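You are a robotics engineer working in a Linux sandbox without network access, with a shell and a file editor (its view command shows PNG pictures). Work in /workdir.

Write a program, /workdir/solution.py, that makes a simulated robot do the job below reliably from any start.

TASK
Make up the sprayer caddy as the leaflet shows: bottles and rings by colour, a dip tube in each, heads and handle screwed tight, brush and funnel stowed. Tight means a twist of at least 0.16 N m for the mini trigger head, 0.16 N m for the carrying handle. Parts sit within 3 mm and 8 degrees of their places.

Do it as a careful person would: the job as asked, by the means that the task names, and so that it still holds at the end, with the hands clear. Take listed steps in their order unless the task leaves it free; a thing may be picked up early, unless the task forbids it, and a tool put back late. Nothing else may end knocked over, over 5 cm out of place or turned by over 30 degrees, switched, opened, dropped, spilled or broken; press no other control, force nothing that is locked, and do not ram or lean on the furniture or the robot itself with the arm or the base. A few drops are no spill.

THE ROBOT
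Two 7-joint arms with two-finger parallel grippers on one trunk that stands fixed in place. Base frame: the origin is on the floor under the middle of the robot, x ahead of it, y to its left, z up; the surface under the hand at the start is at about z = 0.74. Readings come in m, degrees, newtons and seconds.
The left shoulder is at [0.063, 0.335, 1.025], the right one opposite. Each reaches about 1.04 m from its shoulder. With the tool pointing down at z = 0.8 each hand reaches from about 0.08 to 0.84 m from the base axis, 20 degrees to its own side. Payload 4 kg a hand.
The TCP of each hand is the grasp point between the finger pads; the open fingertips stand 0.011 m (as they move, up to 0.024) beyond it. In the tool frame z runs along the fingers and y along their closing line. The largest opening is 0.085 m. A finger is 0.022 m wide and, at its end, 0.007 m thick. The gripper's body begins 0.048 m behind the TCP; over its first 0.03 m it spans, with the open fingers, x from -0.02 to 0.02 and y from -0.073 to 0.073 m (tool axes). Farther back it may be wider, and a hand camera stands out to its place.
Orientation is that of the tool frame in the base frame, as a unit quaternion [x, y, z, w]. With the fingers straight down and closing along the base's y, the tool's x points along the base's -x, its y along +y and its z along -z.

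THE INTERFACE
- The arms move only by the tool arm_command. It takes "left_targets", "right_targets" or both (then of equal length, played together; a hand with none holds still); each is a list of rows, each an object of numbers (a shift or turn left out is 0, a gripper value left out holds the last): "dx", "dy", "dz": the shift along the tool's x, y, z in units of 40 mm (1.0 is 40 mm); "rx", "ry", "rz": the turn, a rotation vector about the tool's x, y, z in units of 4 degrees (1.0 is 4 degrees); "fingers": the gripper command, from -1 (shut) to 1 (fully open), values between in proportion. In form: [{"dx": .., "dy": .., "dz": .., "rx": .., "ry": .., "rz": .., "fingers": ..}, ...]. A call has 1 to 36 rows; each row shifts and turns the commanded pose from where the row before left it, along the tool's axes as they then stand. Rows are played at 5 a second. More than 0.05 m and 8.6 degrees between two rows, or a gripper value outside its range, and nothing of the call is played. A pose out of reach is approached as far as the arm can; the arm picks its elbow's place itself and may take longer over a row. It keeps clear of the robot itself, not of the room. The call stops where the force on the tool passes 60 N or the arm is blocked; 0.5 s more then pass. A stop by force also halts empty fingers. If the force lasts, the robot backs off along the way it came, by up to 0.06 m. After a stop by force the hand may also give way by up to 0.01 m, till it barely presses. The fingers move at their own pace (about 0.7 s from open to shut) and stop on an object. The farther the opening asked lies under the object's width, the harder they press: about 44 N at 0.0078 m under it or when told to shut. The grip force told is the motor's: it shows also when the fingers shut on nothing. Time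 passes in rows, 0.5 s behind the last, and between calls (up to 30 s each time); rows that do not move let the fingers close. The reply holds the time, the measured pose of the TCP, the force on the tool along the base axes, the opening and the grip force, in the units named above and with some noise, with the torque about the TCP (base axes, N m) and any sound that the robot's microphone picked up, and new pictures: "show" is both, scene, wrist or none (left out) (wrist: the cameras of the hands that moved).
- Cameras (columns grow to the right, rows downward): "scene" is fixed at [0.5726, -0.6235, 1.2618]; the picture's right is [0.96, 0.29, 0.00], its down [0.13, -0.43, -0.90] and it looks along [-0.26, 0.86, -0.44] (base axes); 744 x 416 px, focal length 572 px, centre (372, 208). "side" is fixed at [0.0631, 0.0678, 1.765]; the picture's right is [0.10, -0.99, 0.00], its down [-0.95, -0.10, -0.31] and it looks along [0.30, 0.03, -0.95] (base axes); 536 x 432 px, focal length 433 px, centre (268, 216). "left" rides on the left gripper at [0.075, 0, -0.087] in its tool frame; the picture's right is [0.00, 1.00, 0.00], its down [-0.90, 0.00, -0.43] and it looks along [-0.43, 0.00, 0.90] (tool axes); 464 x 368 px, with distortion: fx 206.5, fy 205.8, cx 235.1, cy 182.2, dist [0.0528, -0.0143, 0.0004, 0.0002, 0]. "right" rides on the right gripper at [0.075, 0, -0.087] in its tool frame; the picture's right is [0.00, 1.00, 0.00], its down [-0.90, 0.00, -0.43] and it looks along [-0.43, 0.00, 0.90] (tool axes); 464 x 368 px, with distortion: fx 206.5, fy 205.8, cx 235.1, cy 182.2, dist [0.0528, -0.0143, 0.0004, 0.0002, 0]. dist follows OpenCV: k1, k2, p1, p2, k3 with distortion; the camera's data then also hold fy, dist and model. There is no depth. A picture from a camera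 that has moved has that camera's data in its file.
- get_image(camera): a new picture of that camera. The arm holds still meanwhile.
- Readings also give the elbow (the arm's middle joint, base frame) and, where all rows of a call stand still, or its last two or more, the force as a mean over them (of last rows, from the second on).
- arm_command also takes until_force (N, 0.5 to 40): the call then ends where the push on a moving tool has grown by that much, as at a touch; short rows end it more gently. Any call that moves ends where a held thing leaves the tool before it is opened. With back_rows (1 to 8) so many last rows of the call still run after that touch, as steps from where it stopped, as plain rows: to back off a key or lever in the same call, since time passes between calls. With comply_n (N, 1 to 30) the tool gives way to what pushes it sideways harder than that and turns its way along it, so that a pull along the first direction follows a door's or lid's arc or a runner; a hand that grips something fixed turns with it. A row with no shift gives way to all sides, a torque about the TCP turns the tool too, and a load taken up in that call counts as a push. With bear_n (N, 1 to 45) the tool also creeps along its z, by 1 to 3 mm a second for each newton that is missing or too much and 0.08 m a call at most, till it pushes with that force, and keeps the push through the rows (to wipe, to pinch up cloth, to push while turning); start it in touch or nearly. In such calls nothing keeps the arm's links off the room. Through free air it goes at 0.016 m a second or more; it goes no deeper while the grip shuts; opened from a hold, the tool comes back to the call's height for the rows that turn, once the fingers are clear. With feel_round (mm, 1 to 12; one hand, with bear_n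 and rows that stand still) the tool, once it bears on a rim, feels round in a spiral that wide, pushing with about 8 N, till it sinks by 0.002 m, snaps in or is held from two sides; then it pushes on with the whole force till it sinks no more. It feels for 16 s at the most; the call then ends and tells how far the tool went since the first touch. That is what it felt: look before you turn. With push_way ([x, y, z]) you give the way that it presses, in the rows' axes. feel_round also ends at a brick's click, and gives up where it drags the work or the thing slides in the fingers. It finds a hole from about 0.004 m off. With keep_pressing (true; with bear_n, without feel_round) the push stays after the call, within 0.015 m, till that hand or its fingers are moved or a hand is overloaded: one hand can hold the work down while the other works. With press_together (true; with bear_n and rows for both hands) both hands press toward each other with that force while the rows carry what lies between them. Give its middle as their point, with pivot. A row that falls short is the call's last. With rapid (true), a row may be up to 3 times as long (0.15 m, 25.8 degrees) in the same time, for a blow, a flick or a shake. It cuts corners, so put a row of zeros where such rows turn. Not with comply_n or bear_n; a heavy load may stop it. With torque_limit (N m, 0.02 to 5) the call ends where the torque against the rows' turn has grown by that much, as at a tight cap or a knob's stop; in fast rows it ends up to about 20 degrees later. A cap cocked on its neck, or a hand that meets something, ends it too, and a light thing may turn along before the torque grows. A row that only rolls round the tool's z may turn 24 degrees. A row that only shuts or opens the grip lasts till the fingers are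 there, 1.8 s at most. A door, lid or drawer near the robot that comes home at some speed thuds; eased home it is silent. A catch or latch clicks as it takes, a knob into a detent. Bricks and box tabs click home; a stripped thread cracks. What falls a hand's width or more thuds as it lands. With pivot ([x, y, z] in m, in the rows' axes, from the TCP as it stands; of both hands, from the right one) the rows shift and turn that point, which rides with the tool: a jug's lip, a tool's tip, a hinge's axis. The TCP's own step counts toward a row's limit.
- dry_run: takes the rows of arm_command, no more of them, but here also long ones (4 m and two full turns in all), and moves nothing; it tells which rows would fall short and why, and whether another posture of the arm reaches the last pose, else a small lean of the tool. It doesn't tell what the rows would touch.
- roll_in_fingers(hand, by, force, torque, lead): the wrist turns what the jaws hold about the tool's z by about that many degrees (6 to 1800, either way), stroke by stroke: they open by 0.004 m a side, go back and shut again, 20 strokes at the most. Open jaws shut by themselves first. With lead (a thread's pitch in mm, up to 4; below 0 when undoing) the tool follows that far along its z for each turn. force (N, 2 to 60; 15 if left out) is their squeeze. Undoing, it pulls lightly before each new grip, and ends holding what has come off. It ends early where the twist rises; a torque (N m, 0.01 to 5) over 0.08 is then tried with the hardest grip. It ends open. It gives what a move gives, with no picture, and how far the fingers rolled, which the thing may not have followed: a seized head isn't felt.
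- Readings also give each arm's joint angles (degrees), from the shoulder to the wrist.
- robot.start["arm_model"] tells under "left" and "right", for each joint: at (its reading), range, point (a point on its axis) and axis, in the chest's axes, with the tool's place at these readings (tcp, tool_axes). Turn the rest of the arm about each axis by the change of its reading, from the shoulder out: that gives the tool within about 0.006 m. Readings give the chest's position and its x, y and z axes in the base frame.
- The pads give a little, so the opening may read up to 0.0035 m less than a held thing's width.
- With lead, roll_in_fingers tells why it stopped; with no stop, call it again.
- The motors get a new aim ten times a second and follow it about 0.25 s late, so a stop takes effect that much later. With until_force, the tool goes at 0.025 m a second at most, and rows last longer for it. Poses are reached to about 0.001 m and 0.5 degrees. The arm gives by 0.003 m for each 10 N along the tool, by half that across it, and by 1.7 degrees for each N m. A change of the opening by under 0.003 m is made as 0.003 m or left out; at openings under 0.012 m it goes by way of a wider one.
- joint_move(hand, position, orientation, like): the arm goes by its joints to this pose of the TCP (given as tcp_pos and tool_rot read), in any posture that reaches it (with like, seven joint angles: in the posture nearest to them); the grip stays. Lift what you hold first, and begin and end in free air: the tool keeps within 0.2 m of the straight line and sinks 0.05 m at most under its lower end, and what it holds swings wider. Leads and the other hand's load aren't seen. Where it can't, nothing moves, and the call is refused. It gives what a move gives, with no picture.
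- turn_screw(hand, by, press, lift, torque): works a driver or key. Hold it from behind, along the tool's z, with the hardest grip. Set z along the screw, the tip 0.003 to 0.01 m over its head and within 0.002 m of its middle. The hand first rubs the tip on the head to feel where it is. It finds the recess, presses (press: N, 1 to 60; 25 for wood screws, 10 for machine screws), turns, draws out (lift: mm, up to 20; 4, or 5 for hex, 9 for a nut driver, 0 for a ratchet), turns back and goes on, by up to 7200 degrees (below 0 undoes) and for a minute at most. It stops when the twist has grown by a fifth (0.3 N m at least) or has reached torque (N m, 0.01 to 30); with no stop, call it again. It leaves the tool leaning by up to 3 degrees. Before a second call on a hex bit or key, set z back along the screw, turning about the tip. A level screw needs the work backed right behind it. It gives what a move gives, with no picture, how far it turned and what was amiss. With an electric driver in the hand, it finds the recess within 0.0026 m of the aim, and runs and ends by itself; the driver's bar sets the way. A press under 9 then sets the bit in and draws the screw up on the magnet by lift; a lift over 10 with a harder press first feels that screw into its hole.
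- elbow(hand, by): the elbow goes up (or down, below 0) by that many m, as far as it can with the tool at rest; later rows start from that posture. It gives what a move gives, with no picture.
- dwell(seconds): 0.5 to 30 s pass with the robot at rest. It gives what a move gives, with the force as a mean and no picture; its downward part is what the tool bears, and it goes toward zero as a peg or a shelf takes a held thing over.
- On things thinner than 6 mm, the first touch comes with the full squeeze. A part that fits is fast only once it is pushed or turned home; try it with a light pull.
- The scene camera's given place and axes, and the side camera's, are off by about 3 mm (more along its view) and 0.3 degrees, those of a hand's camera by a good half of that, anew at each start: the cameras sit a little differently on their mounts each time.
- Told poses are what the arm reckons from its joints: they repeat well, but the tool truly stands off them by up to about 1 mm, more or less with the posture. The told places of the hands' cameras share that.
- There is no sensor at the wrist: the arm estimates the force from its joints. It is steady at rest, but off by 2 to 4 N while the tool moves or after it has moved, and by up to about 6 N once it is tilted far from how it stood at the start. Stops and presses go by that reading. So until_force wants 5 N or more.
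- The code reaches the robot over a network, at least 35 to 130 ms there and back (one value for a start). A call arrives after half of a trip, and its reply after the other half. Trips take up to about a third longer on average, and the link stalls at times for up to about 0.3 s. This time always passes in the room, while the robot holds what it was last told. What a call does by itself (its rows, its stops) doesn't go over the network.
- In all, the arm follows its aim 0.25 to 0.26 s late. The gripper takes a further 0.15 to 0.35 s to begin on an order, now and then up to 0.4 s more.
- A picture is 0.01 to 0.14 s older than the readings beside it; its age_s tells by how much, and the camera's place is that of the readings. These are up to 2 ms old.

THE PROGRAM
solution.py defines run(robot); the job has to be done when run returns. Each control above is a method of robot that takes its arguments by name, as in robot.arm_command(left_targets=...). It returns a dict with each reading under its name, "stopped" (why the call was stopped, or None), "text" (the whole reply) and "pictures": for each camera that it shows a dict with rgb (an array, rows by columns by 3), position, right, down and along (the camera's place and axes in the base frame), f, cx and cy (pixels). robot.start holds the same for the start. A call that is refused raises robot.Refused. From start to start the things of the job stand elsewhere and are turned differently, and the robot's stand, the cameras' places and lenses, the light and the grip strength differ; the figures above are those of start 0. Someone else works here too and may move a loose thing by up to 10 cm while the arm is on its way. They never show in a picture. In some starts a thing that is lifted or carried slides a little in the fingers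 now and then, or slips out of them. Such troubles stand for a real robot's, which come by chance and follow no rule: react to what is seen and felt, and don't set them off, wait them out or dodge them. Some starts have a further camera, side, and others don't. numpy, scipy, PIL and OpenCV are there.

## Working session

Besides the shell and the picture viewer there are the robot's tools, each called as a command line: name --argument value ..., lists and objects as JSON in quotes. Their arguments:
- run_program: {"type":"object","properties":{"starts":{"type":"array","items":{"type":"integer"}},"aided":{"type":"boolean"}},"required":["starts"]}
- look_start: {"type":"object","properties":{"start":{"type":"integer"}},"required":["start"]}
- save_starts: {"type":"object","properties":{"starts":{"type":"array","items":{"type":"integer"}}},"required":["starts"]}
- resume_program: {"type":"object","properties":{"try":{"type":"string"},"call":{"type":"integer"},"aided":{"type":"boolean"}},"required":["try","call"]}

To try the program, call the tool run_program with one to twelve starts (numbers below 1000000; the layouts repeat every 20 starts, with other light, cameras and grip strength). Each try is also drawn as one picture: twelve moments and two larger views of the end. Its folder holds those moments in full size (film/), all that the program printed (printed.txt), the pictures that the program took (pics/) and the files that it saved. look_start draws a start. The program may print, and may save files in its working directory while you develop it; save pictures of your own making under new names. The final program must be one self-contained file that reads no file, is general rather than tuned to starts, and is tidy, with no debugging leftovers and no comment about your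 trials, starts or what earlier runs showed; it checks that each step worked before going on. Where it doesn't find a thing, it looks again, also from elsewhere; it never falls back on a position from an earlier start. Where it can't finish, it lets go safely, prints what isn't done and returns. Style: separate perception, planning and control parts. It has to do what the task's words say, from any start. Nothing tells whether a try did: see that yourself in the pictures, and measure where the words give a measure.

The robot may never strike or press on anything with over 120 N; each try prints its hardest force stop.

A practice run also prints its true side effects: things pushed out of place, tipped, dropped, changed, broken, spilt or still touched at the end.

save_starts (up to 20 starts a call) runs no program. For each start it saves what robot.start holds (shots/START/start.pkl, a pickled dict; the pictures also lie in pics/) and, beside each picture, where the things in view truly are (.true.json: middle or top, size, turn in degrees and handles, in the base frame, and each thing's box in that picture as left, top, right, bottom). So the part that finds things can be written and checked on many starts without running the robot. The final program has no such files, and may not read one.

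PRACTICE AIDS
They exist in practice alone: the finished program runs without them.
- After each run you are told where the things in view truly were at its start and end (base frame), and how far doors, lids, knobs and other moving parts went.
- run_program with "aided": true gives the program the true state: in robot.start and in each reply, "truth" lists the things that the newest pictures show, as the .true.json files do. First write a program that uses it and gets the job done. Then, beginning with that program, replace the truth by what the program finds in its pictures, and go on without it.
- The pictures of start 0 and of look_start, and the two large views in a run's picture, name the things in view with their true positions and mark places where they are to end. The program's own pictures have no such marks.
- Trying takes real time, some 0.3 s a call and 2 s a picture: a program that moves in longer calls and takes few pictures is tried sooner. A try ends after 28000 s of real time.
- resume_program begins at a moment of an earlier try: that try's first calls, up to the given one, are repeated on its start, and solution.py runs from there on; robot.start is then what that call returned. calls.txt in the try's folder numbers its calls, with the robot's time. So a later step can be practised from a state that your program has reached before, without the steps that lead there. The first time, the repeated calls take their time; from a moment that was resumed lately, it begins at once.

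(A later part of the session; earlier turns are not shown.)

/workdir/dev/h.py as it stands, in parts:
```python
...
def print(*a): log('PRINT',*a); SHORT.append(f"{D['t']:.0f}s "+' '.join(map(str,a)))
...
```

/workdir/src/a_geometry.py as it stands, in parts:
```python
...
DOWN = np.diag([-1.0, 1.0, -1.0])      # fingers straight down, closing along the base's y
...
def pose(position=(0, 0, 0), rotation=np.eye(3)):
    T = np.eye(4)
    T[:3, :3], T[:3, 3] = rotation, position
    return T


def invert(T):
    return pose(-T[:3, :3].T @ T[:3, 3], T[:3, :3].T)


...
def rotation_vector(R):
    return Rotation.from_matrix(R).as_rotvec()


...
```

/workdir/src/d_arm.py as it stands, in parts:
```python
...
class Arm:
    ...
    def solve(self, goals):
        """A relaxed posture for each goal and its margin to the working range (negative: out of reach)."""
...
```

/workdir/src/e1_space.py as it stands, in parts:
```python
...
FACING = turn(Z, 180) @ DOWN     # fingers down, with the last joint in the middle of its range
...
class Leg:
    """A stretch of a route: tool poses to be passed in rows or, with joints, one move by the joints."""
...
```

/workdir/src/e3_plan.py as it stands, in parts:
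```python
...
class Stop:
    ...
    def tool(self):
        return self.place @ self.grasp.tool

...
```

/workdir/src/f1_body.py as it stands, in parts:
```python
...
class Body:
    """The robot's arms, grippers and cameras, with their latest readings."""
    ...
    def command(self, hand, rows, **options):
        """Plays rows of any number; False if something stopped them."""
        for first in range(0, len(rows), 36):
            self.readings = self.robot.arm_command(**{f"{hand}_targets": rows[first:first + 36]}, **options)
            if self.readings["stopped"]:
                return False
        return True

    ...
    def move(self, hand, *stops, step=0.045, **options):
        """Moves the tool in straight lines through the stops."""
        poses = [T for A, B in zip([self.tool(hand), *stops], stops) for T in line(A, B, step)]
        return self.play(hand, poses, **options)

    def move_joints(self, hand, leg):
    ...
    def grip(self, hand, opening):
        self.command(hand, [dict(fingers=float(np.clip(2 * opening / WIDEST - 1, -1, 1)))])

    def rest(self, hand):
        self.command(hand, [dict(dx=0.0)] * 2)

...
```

View /workdir/v/m.png

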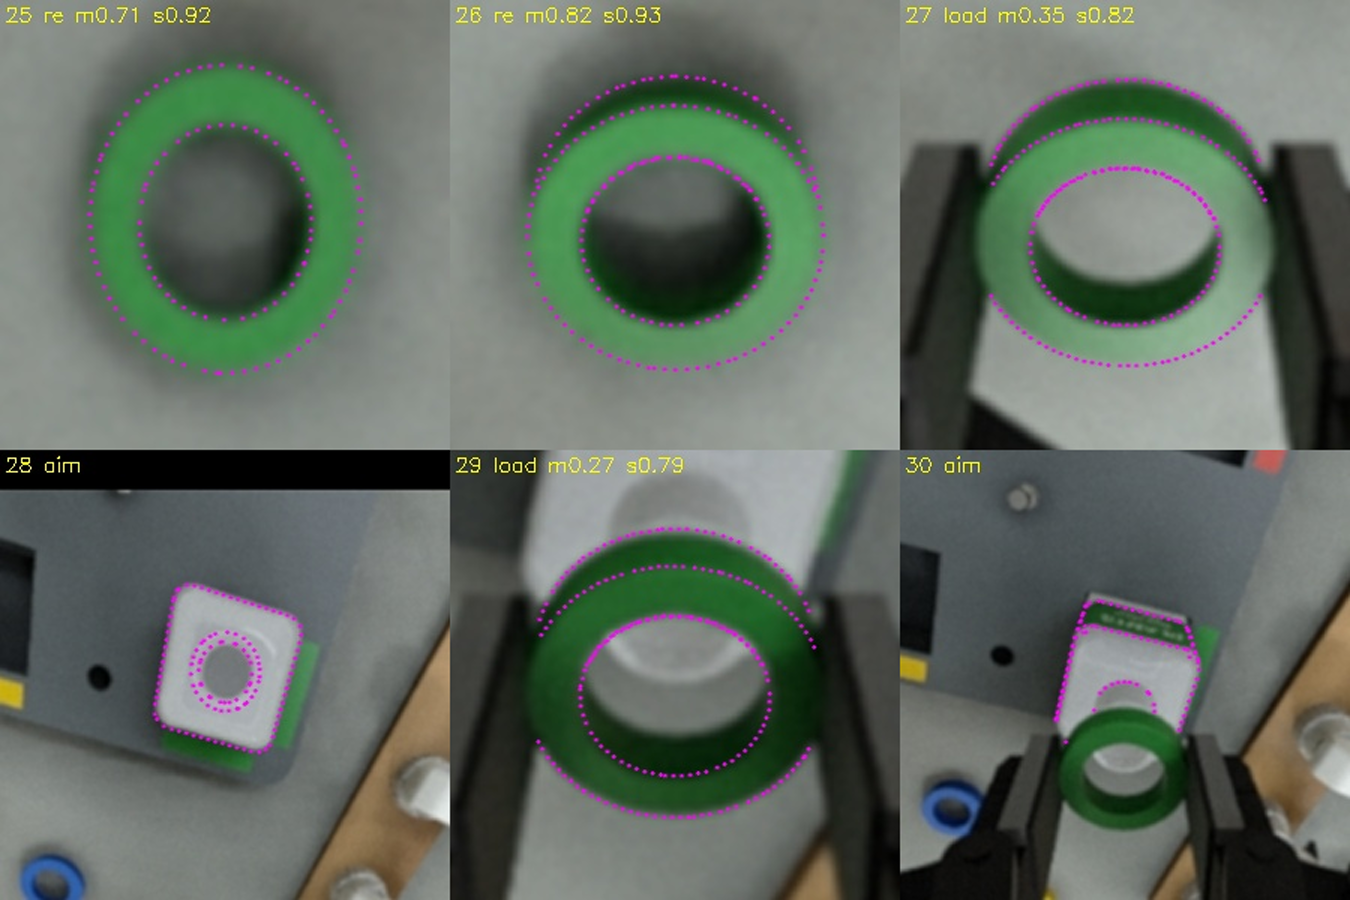

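```bash
cd /workdir && cat dev/mk.py && cat > dev/x9.py <<'E'
def run(robot):
    np.set_printoptions(precision=2,suppress=True,linewidth=200)
    b=Body(robot); h='right'; out=open('o.txt','w',buffering=1)
    b.move(h,pose([0.5,-0.1,0.95],DOWN)); b.rest(h); b.rest(h)
    P0=b.tool(h); cmd=np.zeros(3)
    def go(tag,rows,**k):
        nonlocal cmd
        b.command(h,rows,**k); cmd=cmd+sum(np.array([r.get('dx',0),r.get('dy',0),r.get('dz',0)])*40 for r in rows)
        d=invert(P0)@b.tool(h); print(tag,f"t{b.readings['time_s']:.1f}",'cmd',cmd,'err',d[:3,3]*1000-cmd,'rot',np.degrees(rotation_vector(d[:3,:3])),b.readings['stopped'] or '',file=out)
    for i in range(3): go('rest',[dict(dx=0.)]*2)
    go('dz',[dict(dz=.5)]*2)
    for i in range(4): go('rest',[dict(dx=0.)]*2)
    go('dx',[dict(dx=.5)]*2)
    for i in range(3): go('rest',[dict(dx=0.)]*2)
    for i in range(8): go('step',[dict(dx=.02)])
    for i in range(3): go('rest',[dict(dx=0.)]*2)
    for i in range(6): go('stepy',[dict(dy=.02*(-1)**i)])
    for i in range(6): go('stepy+still',[dict(dy=.02*(-1)**i)]+[dict(dx=0.)]*4)
    for i in range(6): go('updown',[dict(dz=.03*(-1)**i)]*8,until_force=7)
    for i in range(6): go('big',[dict(dz=.7*(-1)**i,dx=.7*(-1)**i)]*2)
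    for i in range(6): go('big1',[dict(dz=.7,dx=.7)]*2+[dict(dz=-.7,dx=-.7)]*2)
    for i in range(3): go('rest',[dict(dx=0.)]*2)
    for i in range(2): go('grip',[dict(fingers=0.3*i)])
    go('zero1',[dict(dx=0.001)])
E
python3 dev/mk.py x9.py
```

```text
import sys,glob
parts=[open(f).read().strip('\n') for f in sorted(glob.glob('/workdir/src/*.py'))]+[open('/workdir/dev/'+f).read() for f in sys.argv[1:]]
open('/workdir/solution.py','w').write('\n\n\n'.join(parts)+'\n')
```

run_program --starts '[2]' --aided true

```text
start 2: the program ran to its end; ended at 74 s after 62 calls; force stops 0; side effects: none; picture: runs/020_start2/film.png
truly, at the start (base frame, m): sprayer caddy middle [0.566, 0.142, 0.765], turned -79.0 degrees; blue square bottle middle [0.4, 0.456, 0.79], turned 164.0 degrees; blue neck ring middle [0.391, 0.126, 0.744], turned -143.0 degrees; dip tube middle [0.631, -0.158, 0.799], turned 88.0 degrees; red square bottle middle [0.41, 0.189, 0.79], turned 13.0 degrees; red neck ring middle [0.368, 0.352, 0.744], turned 9.0 degrees; dip tube middle [0.595, -0.156, 0.799], turned 88.0 degrees; yellow square bottle middle [0.507, 0.294, 0.79], turned -71.0 degrees; yellow neck ring middle [0.34, 0.062, 0.744], turned -150.0 degrees; dip tube middle [0.559, -0.155, 0.799], turned 88.0 degrees; green square bottle middle [0.491, 0.405, 0.79], turned 136.0 degrees; green neck ring middle [0.34, 0.19, 0.744], turned -21.0 degrees; dip tube middle [0.523, -0.154, 0.799], turned 88.0 degrees; neck brush middle [0.483, -0.153, 0.798], turned 88.0 degrees; mini funnel middle [0.395, -0.143, 0.772], turned -2.0 degrees; mini trigger head middle [0.62, -0.037, 0.761], turned -113.0 degrees
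truly, at the end (base frame, m): sprayer caddy middle [0.566, 0.142, 0.765], turned -79.0 degrees; blue square bottle middle [0.4, 0.456, 0.79], turned 164.0 degrees; blue neck ring middle [0.391, 0.126, 0.744], turned -143.0 degrees; dip tube middle [0.631, -0.158, 0.799], turned 88.0 degrees; red square bottle middle [0.41, 0.189, 0.79], turned 13.0 degrees; red neck ring middle [0.368, 0.352, 0.744], turned 9.0 degrees; dip tube middle [0.595, -0.156, 0.799], turned 88.0 degrees; yellow square bottle middle [0.507, 0.294, 0.79], turned -71.0 degrees; yellow neck ring middle [0.34, 0.062, 0.744], turned -150.0 degrees; dip tube middle [0.559, -0.155, 0.799], turned 88.0 degrees; green square bottle middle [0.491, 0.405, 0.79], turned 136.0 degrees; green neck ring middle [0.34, 0.19, 0.744], turned -21.0 degrees; dip tube middle [0.523, -0.154, 0.799], turned 88.0 degrees; neck brush middle [0.483, -0.153, 0.798], turned 88.0 degrees; mini funnel middle [0.395, -0.143, 0.772], turned -2.0 degrees; mini trigger head middle [0.62, -0.037, 0.761], turned -113.0 degrees
```

```bash
cd /workdir && cat runs/020*/o.txt
```

```text
rest t4.3 cmd [0. 0. 0.] err [0. 0. 0.] rot [0. 0. 0.] 
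rest t5.3 cmd [0. 0. 0.] err [0. 0. 0.] rot [0. 0. 0.] 
rest t6.3 cmd [0. 0. 0.] err [0. 0. 0.] rot [0. 0. 0.] 
dz t7.3 cmd [ 0.  0. 40.] err [-0.7  0.2  0.6] rot [0. 0. 0.] 
rest t8.3 cmd [ 0.  0. 40.] err [-0.6  0.2  0.2] rot [0. 0. 0.] 
rest t9.3 cmd [ 0.  0. 40.] err [-0.6  0.2  0.3] rot [0. 0. 0.] 
rest t10.4 cmd [ 0.  0. 40.] err [-0.6  0.2  0.3] rot [0. 0. 0.] 
rest t11.4 cmd [ 0.  0. 40.] err [-0.6  0.2  0.3] rot [0. 0. 0.] 
dx t12.4 cmd [40.  0. 40.] err [ 0.3  0.1 -0.7] rot [ 0.   -0.11  0.  ] 
rest t13.4 cmd [40.  0. 40.] err [-0.2  0.  -0.7] rot [0. 0. 0.] 
rest t14.4 cmd [40.  0. 40.] err [-0.2  0.  -0.8] rot [0. 0. 0.] 
rest t15.4 cmd [40.  0. 40.] err [-0.2  0.  -0.8] rot [0. 0. 0.] 
step t16.3 cmd [40.8  0.  40. ] err [-0.1  0.2 -0.7] rot [0. 0. 0.] 
step t17.1 cmd [41.6  0.  40. ] err [-0.2  0.2 -0.5] rot [0. 0. 0.] 
step t17.9 cmd [42.4  0.  40. ] err [-0.2  0.2 -0.1] rot [0. 0. 0.] 
step t18.7 cmd [43.2  0.  40. ] err [-1.1  0.1 -0.1] rot [0. 0. 0.] 
step t19.5 cmd [44.  0. 40.] err [-0.6  0.3 -0. ] rot [0. 0. 0.] 
step t20.4 cmd [44.8  0.  40. ] err [-0.3  0.5 -0.2] rot [0. 0. 0.] 
step t21.2 cmd [45.6  0.  40. ] err [-0.6 -0.2 -0.5] rot [0. 0. 0.] 
step t22.0 cmd [46.4  0.  40. ] err [-0.3  0.  -0.1] rot [0. 0. 0.] 
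rest t23.0 cmd [46.4  0.  40. ] err [-0.4 -0.1 -0.2] rot [0. 0. 0.] 
rest t24.0 cmd [46.4  0.  40. ] err [-0.4 -0.1 -0.2] rot [0. 0. 0.] 
rest t25.1 cmd [46.4  0.  40. ] err [-0.4 -0.1 -0.2] rot [0. 0. 0.] 
stepy t25.9 cmd [46.4  0.8 40. ] err [-0.5  0.2 -0.3] rot [0. 0. 0.] 
stepy t26.7 cmd [46.4  0.  40. ] err [-0.5 -0.1  0.1] rot [0. 0. 0.] 
stepy t27.5 cmd [46.4  0.8 40. ] err [-0.5 -0.8 -0. ] rot [0. 0. 0.] 
stepy t28.3 cmd [46.4  0.  40. ] err [-0.5  0.  -0. ] rot [0. 0. 0.] 
stepy t29.1 cmd [46.4  0.8 40. ] err [-0.5 -0.8 -0. ] rot [0. 0. 0.] 
stepy t30.0 cmd [46.4  0.  40. ] err [-0.5  0.  -0. ] rot [0. 0. 0.] 
stepy+still t31.6 cmd [46.4  0.8 40. ] err [-0.5 -0.8 -0. ] rot [0. 0. 0.] 
stepy+still t33.2 cmd [46.4  0.  40. ] err [-0.5  0.  -0. ] rot [0. 0. 0.] 
stepy+still t34.8 cmd [46.4  0.8 40. ] err [-0.5 -0.8 -0. ] rot [0. 0. 0.] 
stepy+still t36.4 cmd [46.4  0.  40. ] err [-0.5  0.  -0. ] rot [0. 0. 0.] 
stepy+still t38.0 cmd [46.4  0.8 40. ] err [-0.5 -0.8 -0. ] rot [0. 0. 0.] 
stepy+still t39.6 cmd [46.4  0.  40. ] err [-0.5  0.  -0. ] rot [0. 0. 0.] 
updown t41.9 cmd [46.4  0.  49.6] err [-0.6  0.1  0.3] rot [0. 0. 0.] 
updown t44.1 cmd [46.4  0.  40. ] err [-0.3  0.  -0.3] rot [0. 0. 0.] 
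updown t46.3 cmd [46.4  0.  49.6] err [-0.5 -0.3  0.1] rot [0. 0. 0.] 
updown t48.5 cmd [46.4  0.  40. ] err [-0.3  0.3 -0.3] rot [0. 0. 0.] 
updown t50.7 cmd [46.4  0.  49.6] err [-0.3 -0.4 -0. ] rot [0. 0. 0.] 
updown t53.0 cmd [46.4  0.  40. ] err [-0.6  0.  -0.6] rot [0. 0. 0.] 
big t54.0 cmd [102.4   0.   96. ] err [-0.3 -1.  -0. ] rot [ 0.11 -0.11  0.  ] 
big t55.0 cmd [46.4  0.  40. ] err [-0.8  0.  -0. ] rot [-0.11  0.11  0.  ] 
big t56.0 cmd [102.4   0.   96. ] err [ 0.  -0.4  0.2] rot [ 0.11 -0.11  0.  ] 
big t57.0 cmd [46.4  0.  40. ] err [-0.1 -0.4 -0. ] rot [-0.11  0.11  0.  ] 
big t58.0 cmd [102.4   0.   96. ] err [-0.3 -0.3 -0.1] rot [ 0.11 -0.11  0.  ] 
big t59.2 cmd [46.4  0.  40. ] err [-0.3  0.1 -0. ] rot [-0.11  0.11  0.  ] 
big1 t60.6 cmd [46.4  0.  40. ] err [-0.2  0.4 -0.3] rot [-0.11  0.    0.  ] 
big1 t62.1 cmd [46.4  0.  40. ] err [ 0.1 -0.4  0.2] rot [-0.11  0.11  0.  ] 
big1 t63.5 cmd [46.4  0.  40. ] err [-0.6  0.3  0.7] rot [-0.11  0.11  0.  ] 
big1 t64.9 cmd [46.4  0.  40. ] err [0.6 0.  0.5] rot [-0.11  0.11 -0.11] 
big1 t66.3 cmd [46.4  0.  40. ] err [-0.2  0.4 -0.4] rot [-0.11  0.    0.  ] 
big1 t67.7 cmd [46.4  0.  40. ] err [0.  0.  0.4] rot [-0.11  0.11  0.  ] 
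rest t68.8 cmd [46.4  0.  40. ] err [-0.2 -0.1  0.2] rot [0. 0. 0.] 
rest t69.8 cmd [46.4  0.  40. ] err [-0.2 -0.1  0.2] rot [0. 0. 0.] 
rest t70.8 cmd [46.4  0.  40. ] err [-0.2 -0.1  0.2] rot [0. 0. 0.] 
grip t72.4 cmd [46.4  0.  40. ] err [-0.2 -0.1  0.2] rot [0. 0. 0.] 
grip t73.6 cmd [46.4  0.  40. ] err [-0.2 -0.1  0.2] rot [0. 0. 0.] 
zero1 t74.4 cmd [46.44  0.   40.  ] err [-0.24 -0.1   0.2 ] rot [0. 0. 0.] 
```

```bash
cd /workdir && ls runs/019_start2; tail -8 runs/019_start2/calls.txt | cut -c1-700; grep -n "bear" dev/x[1-8].py | cut -c1-220; grep -n "def move\|def rows\|def go" -A12 dev/xlib.py | head -60
```

```text
calls.txt
cp
film
film.png
log.txt
ov
pics
printed.txt
solution.py
views.pkl
146 258.6 s arm_command
147 259.4 s arm_command
148 262.0 s arm_command
149 269.9 s arm_command
150 271.6 s arm_command
151 273.4 s arm_command
152 275.7 s arm_command
153 276.5 s arm_command
dev/x6.py:5:        x.last=robot.arm_command(right_targets=[{'rz':1.}]*2+[{'dx':0.}]*2,bear_n=15); x.extra()
17:    def rows(s,A,B,step=0.04,deg=8.):
18-        rv=rotation_vector(A[:3,:3].T@B[:3,:3]); d=B[:3,3]-A[:3,3]
19-        n=int(max(1,np.ceil(np.linalg.norm(d)/step),np.ceil(np.degrees(np.linalg.norm(rv))/deg)))
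20-        out=[];R=A[:3,:3]
21-        for i in range(n):
22-            t=R.T@d/n/0.04; w=np.degrees(rv)/n/4
23-            out.append(dict(dx=float(t[0]),dy=float(t[1]),dz=float(t[2]),rx=float(w[0]),ry=float(w[1]),rz=float(w[2])))
24-            R=R@Rotation.from_rotvec(rv/n).as_matrix()
25-        return out
26-    def cmd(s,h,rows,**k):
27-        for i in range(0,len(rows),36):
28-            s.last=s.r.arm_command(**{h+'_targets':rows[i:i+36]},**k)
29-            if s.last['stopped']: print('STOP',s.last['stopped']); break
--
38:    def move(s,h,B,step=0.04,deg=8.,still=2,**k):
39-        s.cmd(h,s.rows(s.aim[h],B,step,deg)+[{'dx':0.}]*still,**k); s.rep(h,B); s.aim[h]=s.T(h) if s.last['stopped'] or gap(s.T(h),B)>0.004 else B
40-        return s.last
41:    def go(s,h,B):
42-        q,m=s.arm[h].solve(B)
43-        if m[0]<-8: print('unreachable',h,q,m); return False
44-        A=s.aim[h]; q0=s.q(h)
45-        for long in (0,1,2):
46-            if long==0: path=[blend(A,B,k/12) for k in range(1,13)]
47-            else:
48-                roll=q[0][6]-q0[6]; roll*=1 if h=='left' else -1
49-                B0=B@pose(rotation=turn(Z,-roll))
50-                path=[blend(A,B0,k/24)@pose(rotation=turn(Z,roll*k/24)) for k in range(1,25)]
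51-                if long==2:
52-                    F=s.arm[h].forward(q0+(q[0]-q0)*np.linspace(0,1,25)[1:,None])[0]; path=list(F[:-1])+[B]
53-            f=s.arm[h].follow(q0,path)
```

```bash
cd /workdir && cat > dev/x9.py <<'E'
def run(robot):
    np.set_printoptions(precision=2,suppress=True,linewidth=200)
    b=Body(robot); h='left'; out=open('o.txt','w',buffering=1)
    b.grip(h,0.02); G=pose([0.31,0.275,0.78],FACING)
    def jm():
        b.move_joints(h,Leg([G],b.arms[h].solve(G)[0][0])); show('jm')
    def show(tag):
        d=b.tool(h); print(tag,f"t{b.readings['time_s']:.1f}",'pos',(d[:3,3]-G[:3,3])*1000,'rot',np.degrees(rotation_vector(d[:3,:3]@G[:3,:3].T)),b.readings[h+'_force'],b.readings['stopped'] or '',file=out)
    def go(tag,rows,**k): b.command(h,rows,**k); show(tag)
    def touch(): go('touch',[dict(dz=.03)]*30,until_force=7); go('rest',[dict(dx=0.)]*2)
    def up(): go('up15',[dict(dz=-15/40)]+[dict(dx=0.)]*3)
    b.move(h,pose([0.31,0.275,0.95],FACING))
    for i in range(3):
        jm(); go('rest',[dict(dx=0.)]*3); go('wiggle',[dict(dz=-.3),dict(dz=.3)]+[dict(dx=0.)]*3); go('off',[dict(dz=-1,dx=.5)]*2)
    jm(); touch(); up()
    jm(); touch(); up()
    jm(); touch(); go('bear',[dict(dx=0.)]*10,bear_n=15); go('rest',[dict(dx=0.)]*2); up()
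    jm(); touch(); go('bear',[dict(dx=0.)]*10,bear_n=15); go('bear',[dict(dx=0.)]*10,bear_n=15); go('bear',[dict(dx=0.)]*10,bear_n=15); up()
    jm(); touch(); go('bear',[dict(dx=0.)]*10,bear_n=15); go('grip',[dict(fingers=0.8)]); go('zero',[dict(dx=0.01)]); up()
    jm(); b.grip(h,.02); touch(); go('bear+down',[dict(dz=0.01)]*10,bear_n=15); up()
    jm(); touch(); go('bear+turn',[dict(rz=1.)]*10,bear_n=15);go('bear+turn',[dict(rz=-1.)]*10,bear_n=15); up()
E
python3 dev/mk.py x9.py
```

```text
(no output)
```

run_program --starts '[2]' --aided true

```text
start 2: the program ran to its end; ended at 104 s after 54 calls; force stops 0; side effects: none; picture: runs/021_start2/film.png
truly, at the start (base frame, m): sprayer caddy middle [0.566, 0.142, 0.765], turned -79.0 degrees; blue square bottle middle [0.4, 0.456, 0.79], turned 164.0 degrees; blue neck ring middle [0.391, 0.126, 0.744], turned -143.0 degrees; dip tube middle [0.631, -0.158, 0.799], turned 88.0 degrees; red square bottle middle [0.41, 0.189, 0.79], turned 13.0 degrees; red neck ring middle [0.368, 0.352, 0.744], turned 9.0 degrees; dip tube middle [0.595, -0.156, 0.799], turned 88.0 degrees; yellow square bottle middle [0.507, 0.294, 0.79], turned -71.0 degrees; yellow neck ring middle [0.34, 0.062, 0.744], turned -150.0 degrees; dip tube middle [0.559, -0.155, 0.799], turned 88.0 degrees; green square bottle middle [0.491, 0.405, 0.79], turned 136.0 degrees; green neck ring middle [0.34, 0.19, 0.744], turned -21.0 degrees; dip tube middle [0.523, -0.154, 0.799], turned 88.0 degrees; neck brush middle [0.483, -0.153, 0.798], turned 88.0 degrees; mini funnel middle [0.395, -0.143, 0.772], turned -2.0 degrees; mini trigger head middle [0.62, -0.037, 0.761], turned -113.0 degrees
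truly, at the end (base frame, m): sprayer caddy middle [0.566, 0.142, 0.765], turned -79.0 degrees; blue square bottle middle [0.4, 0.456, 0.79], turned 164.0 degrees; blue neck ring middle [0.391, 0.126, 0.744], turned -143.0 degrees; dip tube middle [0.631, -0.158, 0.799], turned 88.0 degrees; red square bottle middle [0.41, 0.189, 0.79], turned 13.0 degrees; red neck ring middle [0.368, 0.352, 0.744], turned 9.0 degrees; dip tube middle [0.595, -0.156, 0.799], turned 88.0 degrees; yellow square bottle middle [0.507, 0.294, 0.79], turned -71.0 degrees; yellow neck ring middle [0.34, 0.062, 0.744], turned -150.0 degrees; dip tube middle [0.559, -0.155, 0.799], turned 88.0 degrees; green square bottle middle [0.491, 0.405, 0.79], turned 136.0 degrees; green neck ring middle [0.34, 0.19, 0.744], turned -21.0 degrees; dip tube middle [0.523, -0.154, 0.799], turned 88.0 degrees; neck brush middle [0.483, -0.153, 0.798], turned 88.0 degrees; mini funnel middle [0.395, -0.143, 0.772], turned -2.0 degrees; mini trigger head middle [0.62, -0.037, 0.761], turned -113.0 degrees
```

```bash
cd /workdir && cut -c1-150 runs/021*/o.txt
```

```text
jm t9.9 pos [-0.2  0.1 -0.2] rot [-0.   -0.23 -0.23] [-0.3, -0.2, 0.3] 
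rest t11.2 pos [0.  0.1 0.1] rot [-0.   -0.23 -0.23] [-0.3, -0.4, 0.4] 
wiggle t12.8 pos [-0.6  0.1  0.1] rot [-0.   -0.23 -0.23] [-0.6, -0.3, 0.1] 
off t14.0 pos [39.9  0.1 80.5] rot [-0.   -0.23 -0.23] [0.2, -1.4, -0.2] 
jm t16.0 pos [-0.4  0.2  0. ] rot [ 0.11 -0.   -0.23] [0.8, -1.6, 0.6] 
rest t17.2 pos [-0.2  0.2  0.3] rot [ 0.    0.   -0.23] [0.8, -1.7, 0.5] 
wiggle t18.8 pos [-0.1  0.1  0.4] rot [ 0.    0.   -0.23] [0.2, -1.7, 0.1] 
off t19.9 pos [40.3  0.3 80.9] rot [-0.   -0.11 -0.11] [1.0, -1.2, 0.9] 
jm t21.9 pos [-0.8  0.3  0.2] rot [ 0.11 -0.   -0.23] [-1.1, -1.2, 2.0] 
rest t23.1 pos [-0.4  0.2  0.4] rot [ 0.    0.   -0.23] [-1.0, -1.2, 1.9] 
wiggle t24.7 pos [0.  0.2 0.2] rot [ 0.    0.   -0.23] [0.4, -0.9, 0.4] 
off t25.7 pos [39.9  0.1 80.8] rot [-0.   -0.11 -0.11] [-0.4, -1.8, 1.6] 
jm t27.7 pos [-0.5  0.   0.1] rot [ 0.    0.   -0.23] [-0.4, 1.6, -0.3] 
touch t31.4 pos [  0.3  -0.2 -16.1] rot [ 0.    0.   -0.11] [0.9, -2.4, 0.8] stopped in row 15 (left hand): the force on the tool changed by as much a
rest t32.4 pos [  0.3  -0.2 -16.1] rot [ 0.    0.   -0.11] [0.8, -2.5, 0.6] 
up15 t33.8 pos [ 0.2 -0.1 -0.9] rot [ 0.    0.   -0.23] [0.6, -2.0, -0.1] 
jm t34.7 pos [ 0.2 -0.3 -0.4] rot [ 0.    0.   -0.23] [-0.8, -0.9, 0.2] 
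touch t38.4 pos [  0.3  -0.1 -16.2] rot [ 0.    0.   -0.11] [-0.2, 0.2, 2.1] stopped in row 16 (left hand): the force on the tool changed by as much a
rest t39.5 pos [  0.2   0.  -16.2] rot [ 0.    0.   -0.11] [-0.3, 0.2, 1.9] 
up15 t40.9 pos [ 0.  -0.4 -1.2] rot [ 0.    0.   -0.11] [0.0, -1.6, 0.7] 
jm t41.7 pos [-0.2 -0.3 -0.1] rot [ 0.    0.   -0.23] [-1.8, -0.7, -0.3] 
touch t45.7 pos [  0.2   0.  -16.3] rot [ 0.    0.   -0.11] [0.0, -1.0, 1.6] stopped in row 17 (left hand): the force on the tool changed by as much a
rest t46.7 pos [  0.2   0.  -16.3] rot [ 0.    0.   -0.11] [-0.1, -1.0, 1.2] 
bear t49.3 pos [  0.2  -0.1 -16.4] rot [ 0.    0.   -0.11] [-1.2, -0.4, 15.1] 
rest t50.3 pos [  0.2  -0.1 -16.4] rot [ 0.    0.   -0.11] [-1.3, -0.3, 15.5] 
up15 t51.8 pos [ 0.  -0.1 -5.9] rot [ 0.    0.   -0.11] [-0.9, -0.9, 1.3] 
jm t52.6 pos [ 0.4 -0.4  0.1] rot [ 0.    0.   -0.23] [-0.2, -0.7, 0.0] 
touch t56.6 pos [  0.2  -0.4 -16.1] rot [ 0.    0.   -0.11] [0.4, -2.0, 0.3] stopped in row 17 (left hand): the force on the tool changed by as much a
rest t57.6 pos [  0.2  -0.4 -16.1] rot [ 0.    0.   -0.11] [0.2, -2.0, -0.1] 
bear t60.2 pos [  0.2  -0.5 -16.2] rot [ 0.11 -0.   -0.23] [-1.2, -1.4, 17.0] 
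bear t62.8 pos [  0.2  -0.5 -16.2] rot [ 0.    0.   -0.23] [-1.0, -1.3, 14.2] 
bear t65.4 pos [  0.2  -0.4 -16.2] rot [ 0.    0.   -0.11] [-1.0, -1.3, 14.1] 
up15 t66.8 pos [-0.4  0.  -6.3] rot [ 0.    0.   -0.11] [0.1, -3.6, -0.6] 
jm t67.8 pos [ 0.5 -0.2 -0.4] rot [ 0.    0.   -0.23] [-1.1, -0.1, -1.1] 
touch t71.7 pos [  0.    0.  -16.4] rot [ 0.    0.   -0.11] [-0.3, -1.4, 0.9] stopped in row 16 (left hand): the force on the tool changed by as much 
rest t72.7 pos [  0.    0.  -16.4] rot [ 0.    0.   -0.11] [-0.4, -1.4, 0.6] 
bear t75.3 pos [  0.   -0.1 -16.5] rot [ 0.    0.   -0.11] [-1.7, -0.8, 15.0] 
grip t77.7 pos [  0.   -0.1 -16.4] rot [ 0.    0.   -0.11] [-1.1, -1.3, -0.4] 
zero t78.5 pos [ -0.2  -0.2 -21.2] rot [ 0.    0.11 -0.11] [0.4, -1.9, 0.3] 
up15 t79.9 pos [ 0.6 -0.1 -6.5] rot [ 0.    0.   -0.23] [-0.5, -1.9, 0.4] 
jm t80.8 pos [ 0.7 -0.1  0. ] rot [ 0.    0.   -0.23] [0.4, -1.4, -0.2] 
touch t86.2 pos [  0.4   0.1 -16.2] rot [ 0.    0.   -0.23] [-0.1, -1.3, 1.5] stopped in row 17 (left hand): the force on the tool changed by as much 
rest t87.2 pos [  0.4   0.1 -16.2] rot [ 0.    0.   -0.23] [-0.3, -1.4, 1.2] 
bear+down t89.8 pos [  0.4   0.  -16.3] rot [ 0.    0.   -0.23] [-1.4, -0.5, 15.5] 
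up15 t91.2 pos [-0.4  0.  -6.7] rot [ 0.    0.   -0.23] [1.6, -0.7, 0.0] 
jm t92.2 pos [0.  0.1 0.5] rot [ 0.    0.   -0.23] [-0.7, -1.0, -0.2] 
touch t96.0 pos [  0.2   0.2 -16.3] rot [ 0.    0.   -0.23] [0.4, -0.9, 2.3] stopped in row 16 (left hand): the force on the tool changed by as much a
rest t97.1 pos [  0.2   0.2 -16.3] rot [ 0.    0.   -0.23] [0.3, -0.9, 1.8] 
bear+turn t99.7 pos [  1.6  -3.1 -16.1] rot [ -0.12  -0.35 -39.99] [-1.4, -6.4, 17.5] 
bear+turn t102.3 pos [  2.3   0.9 -16.4] rot [ 0.23 -0.   -0.23] [0.4, 1.0, 14.2] 
up15 t103.7 pos [-0.3 -0.1 -7.3] rot [ 0.23 -0.   -0.23] [-0.4, -0.4, 0.4] 
```

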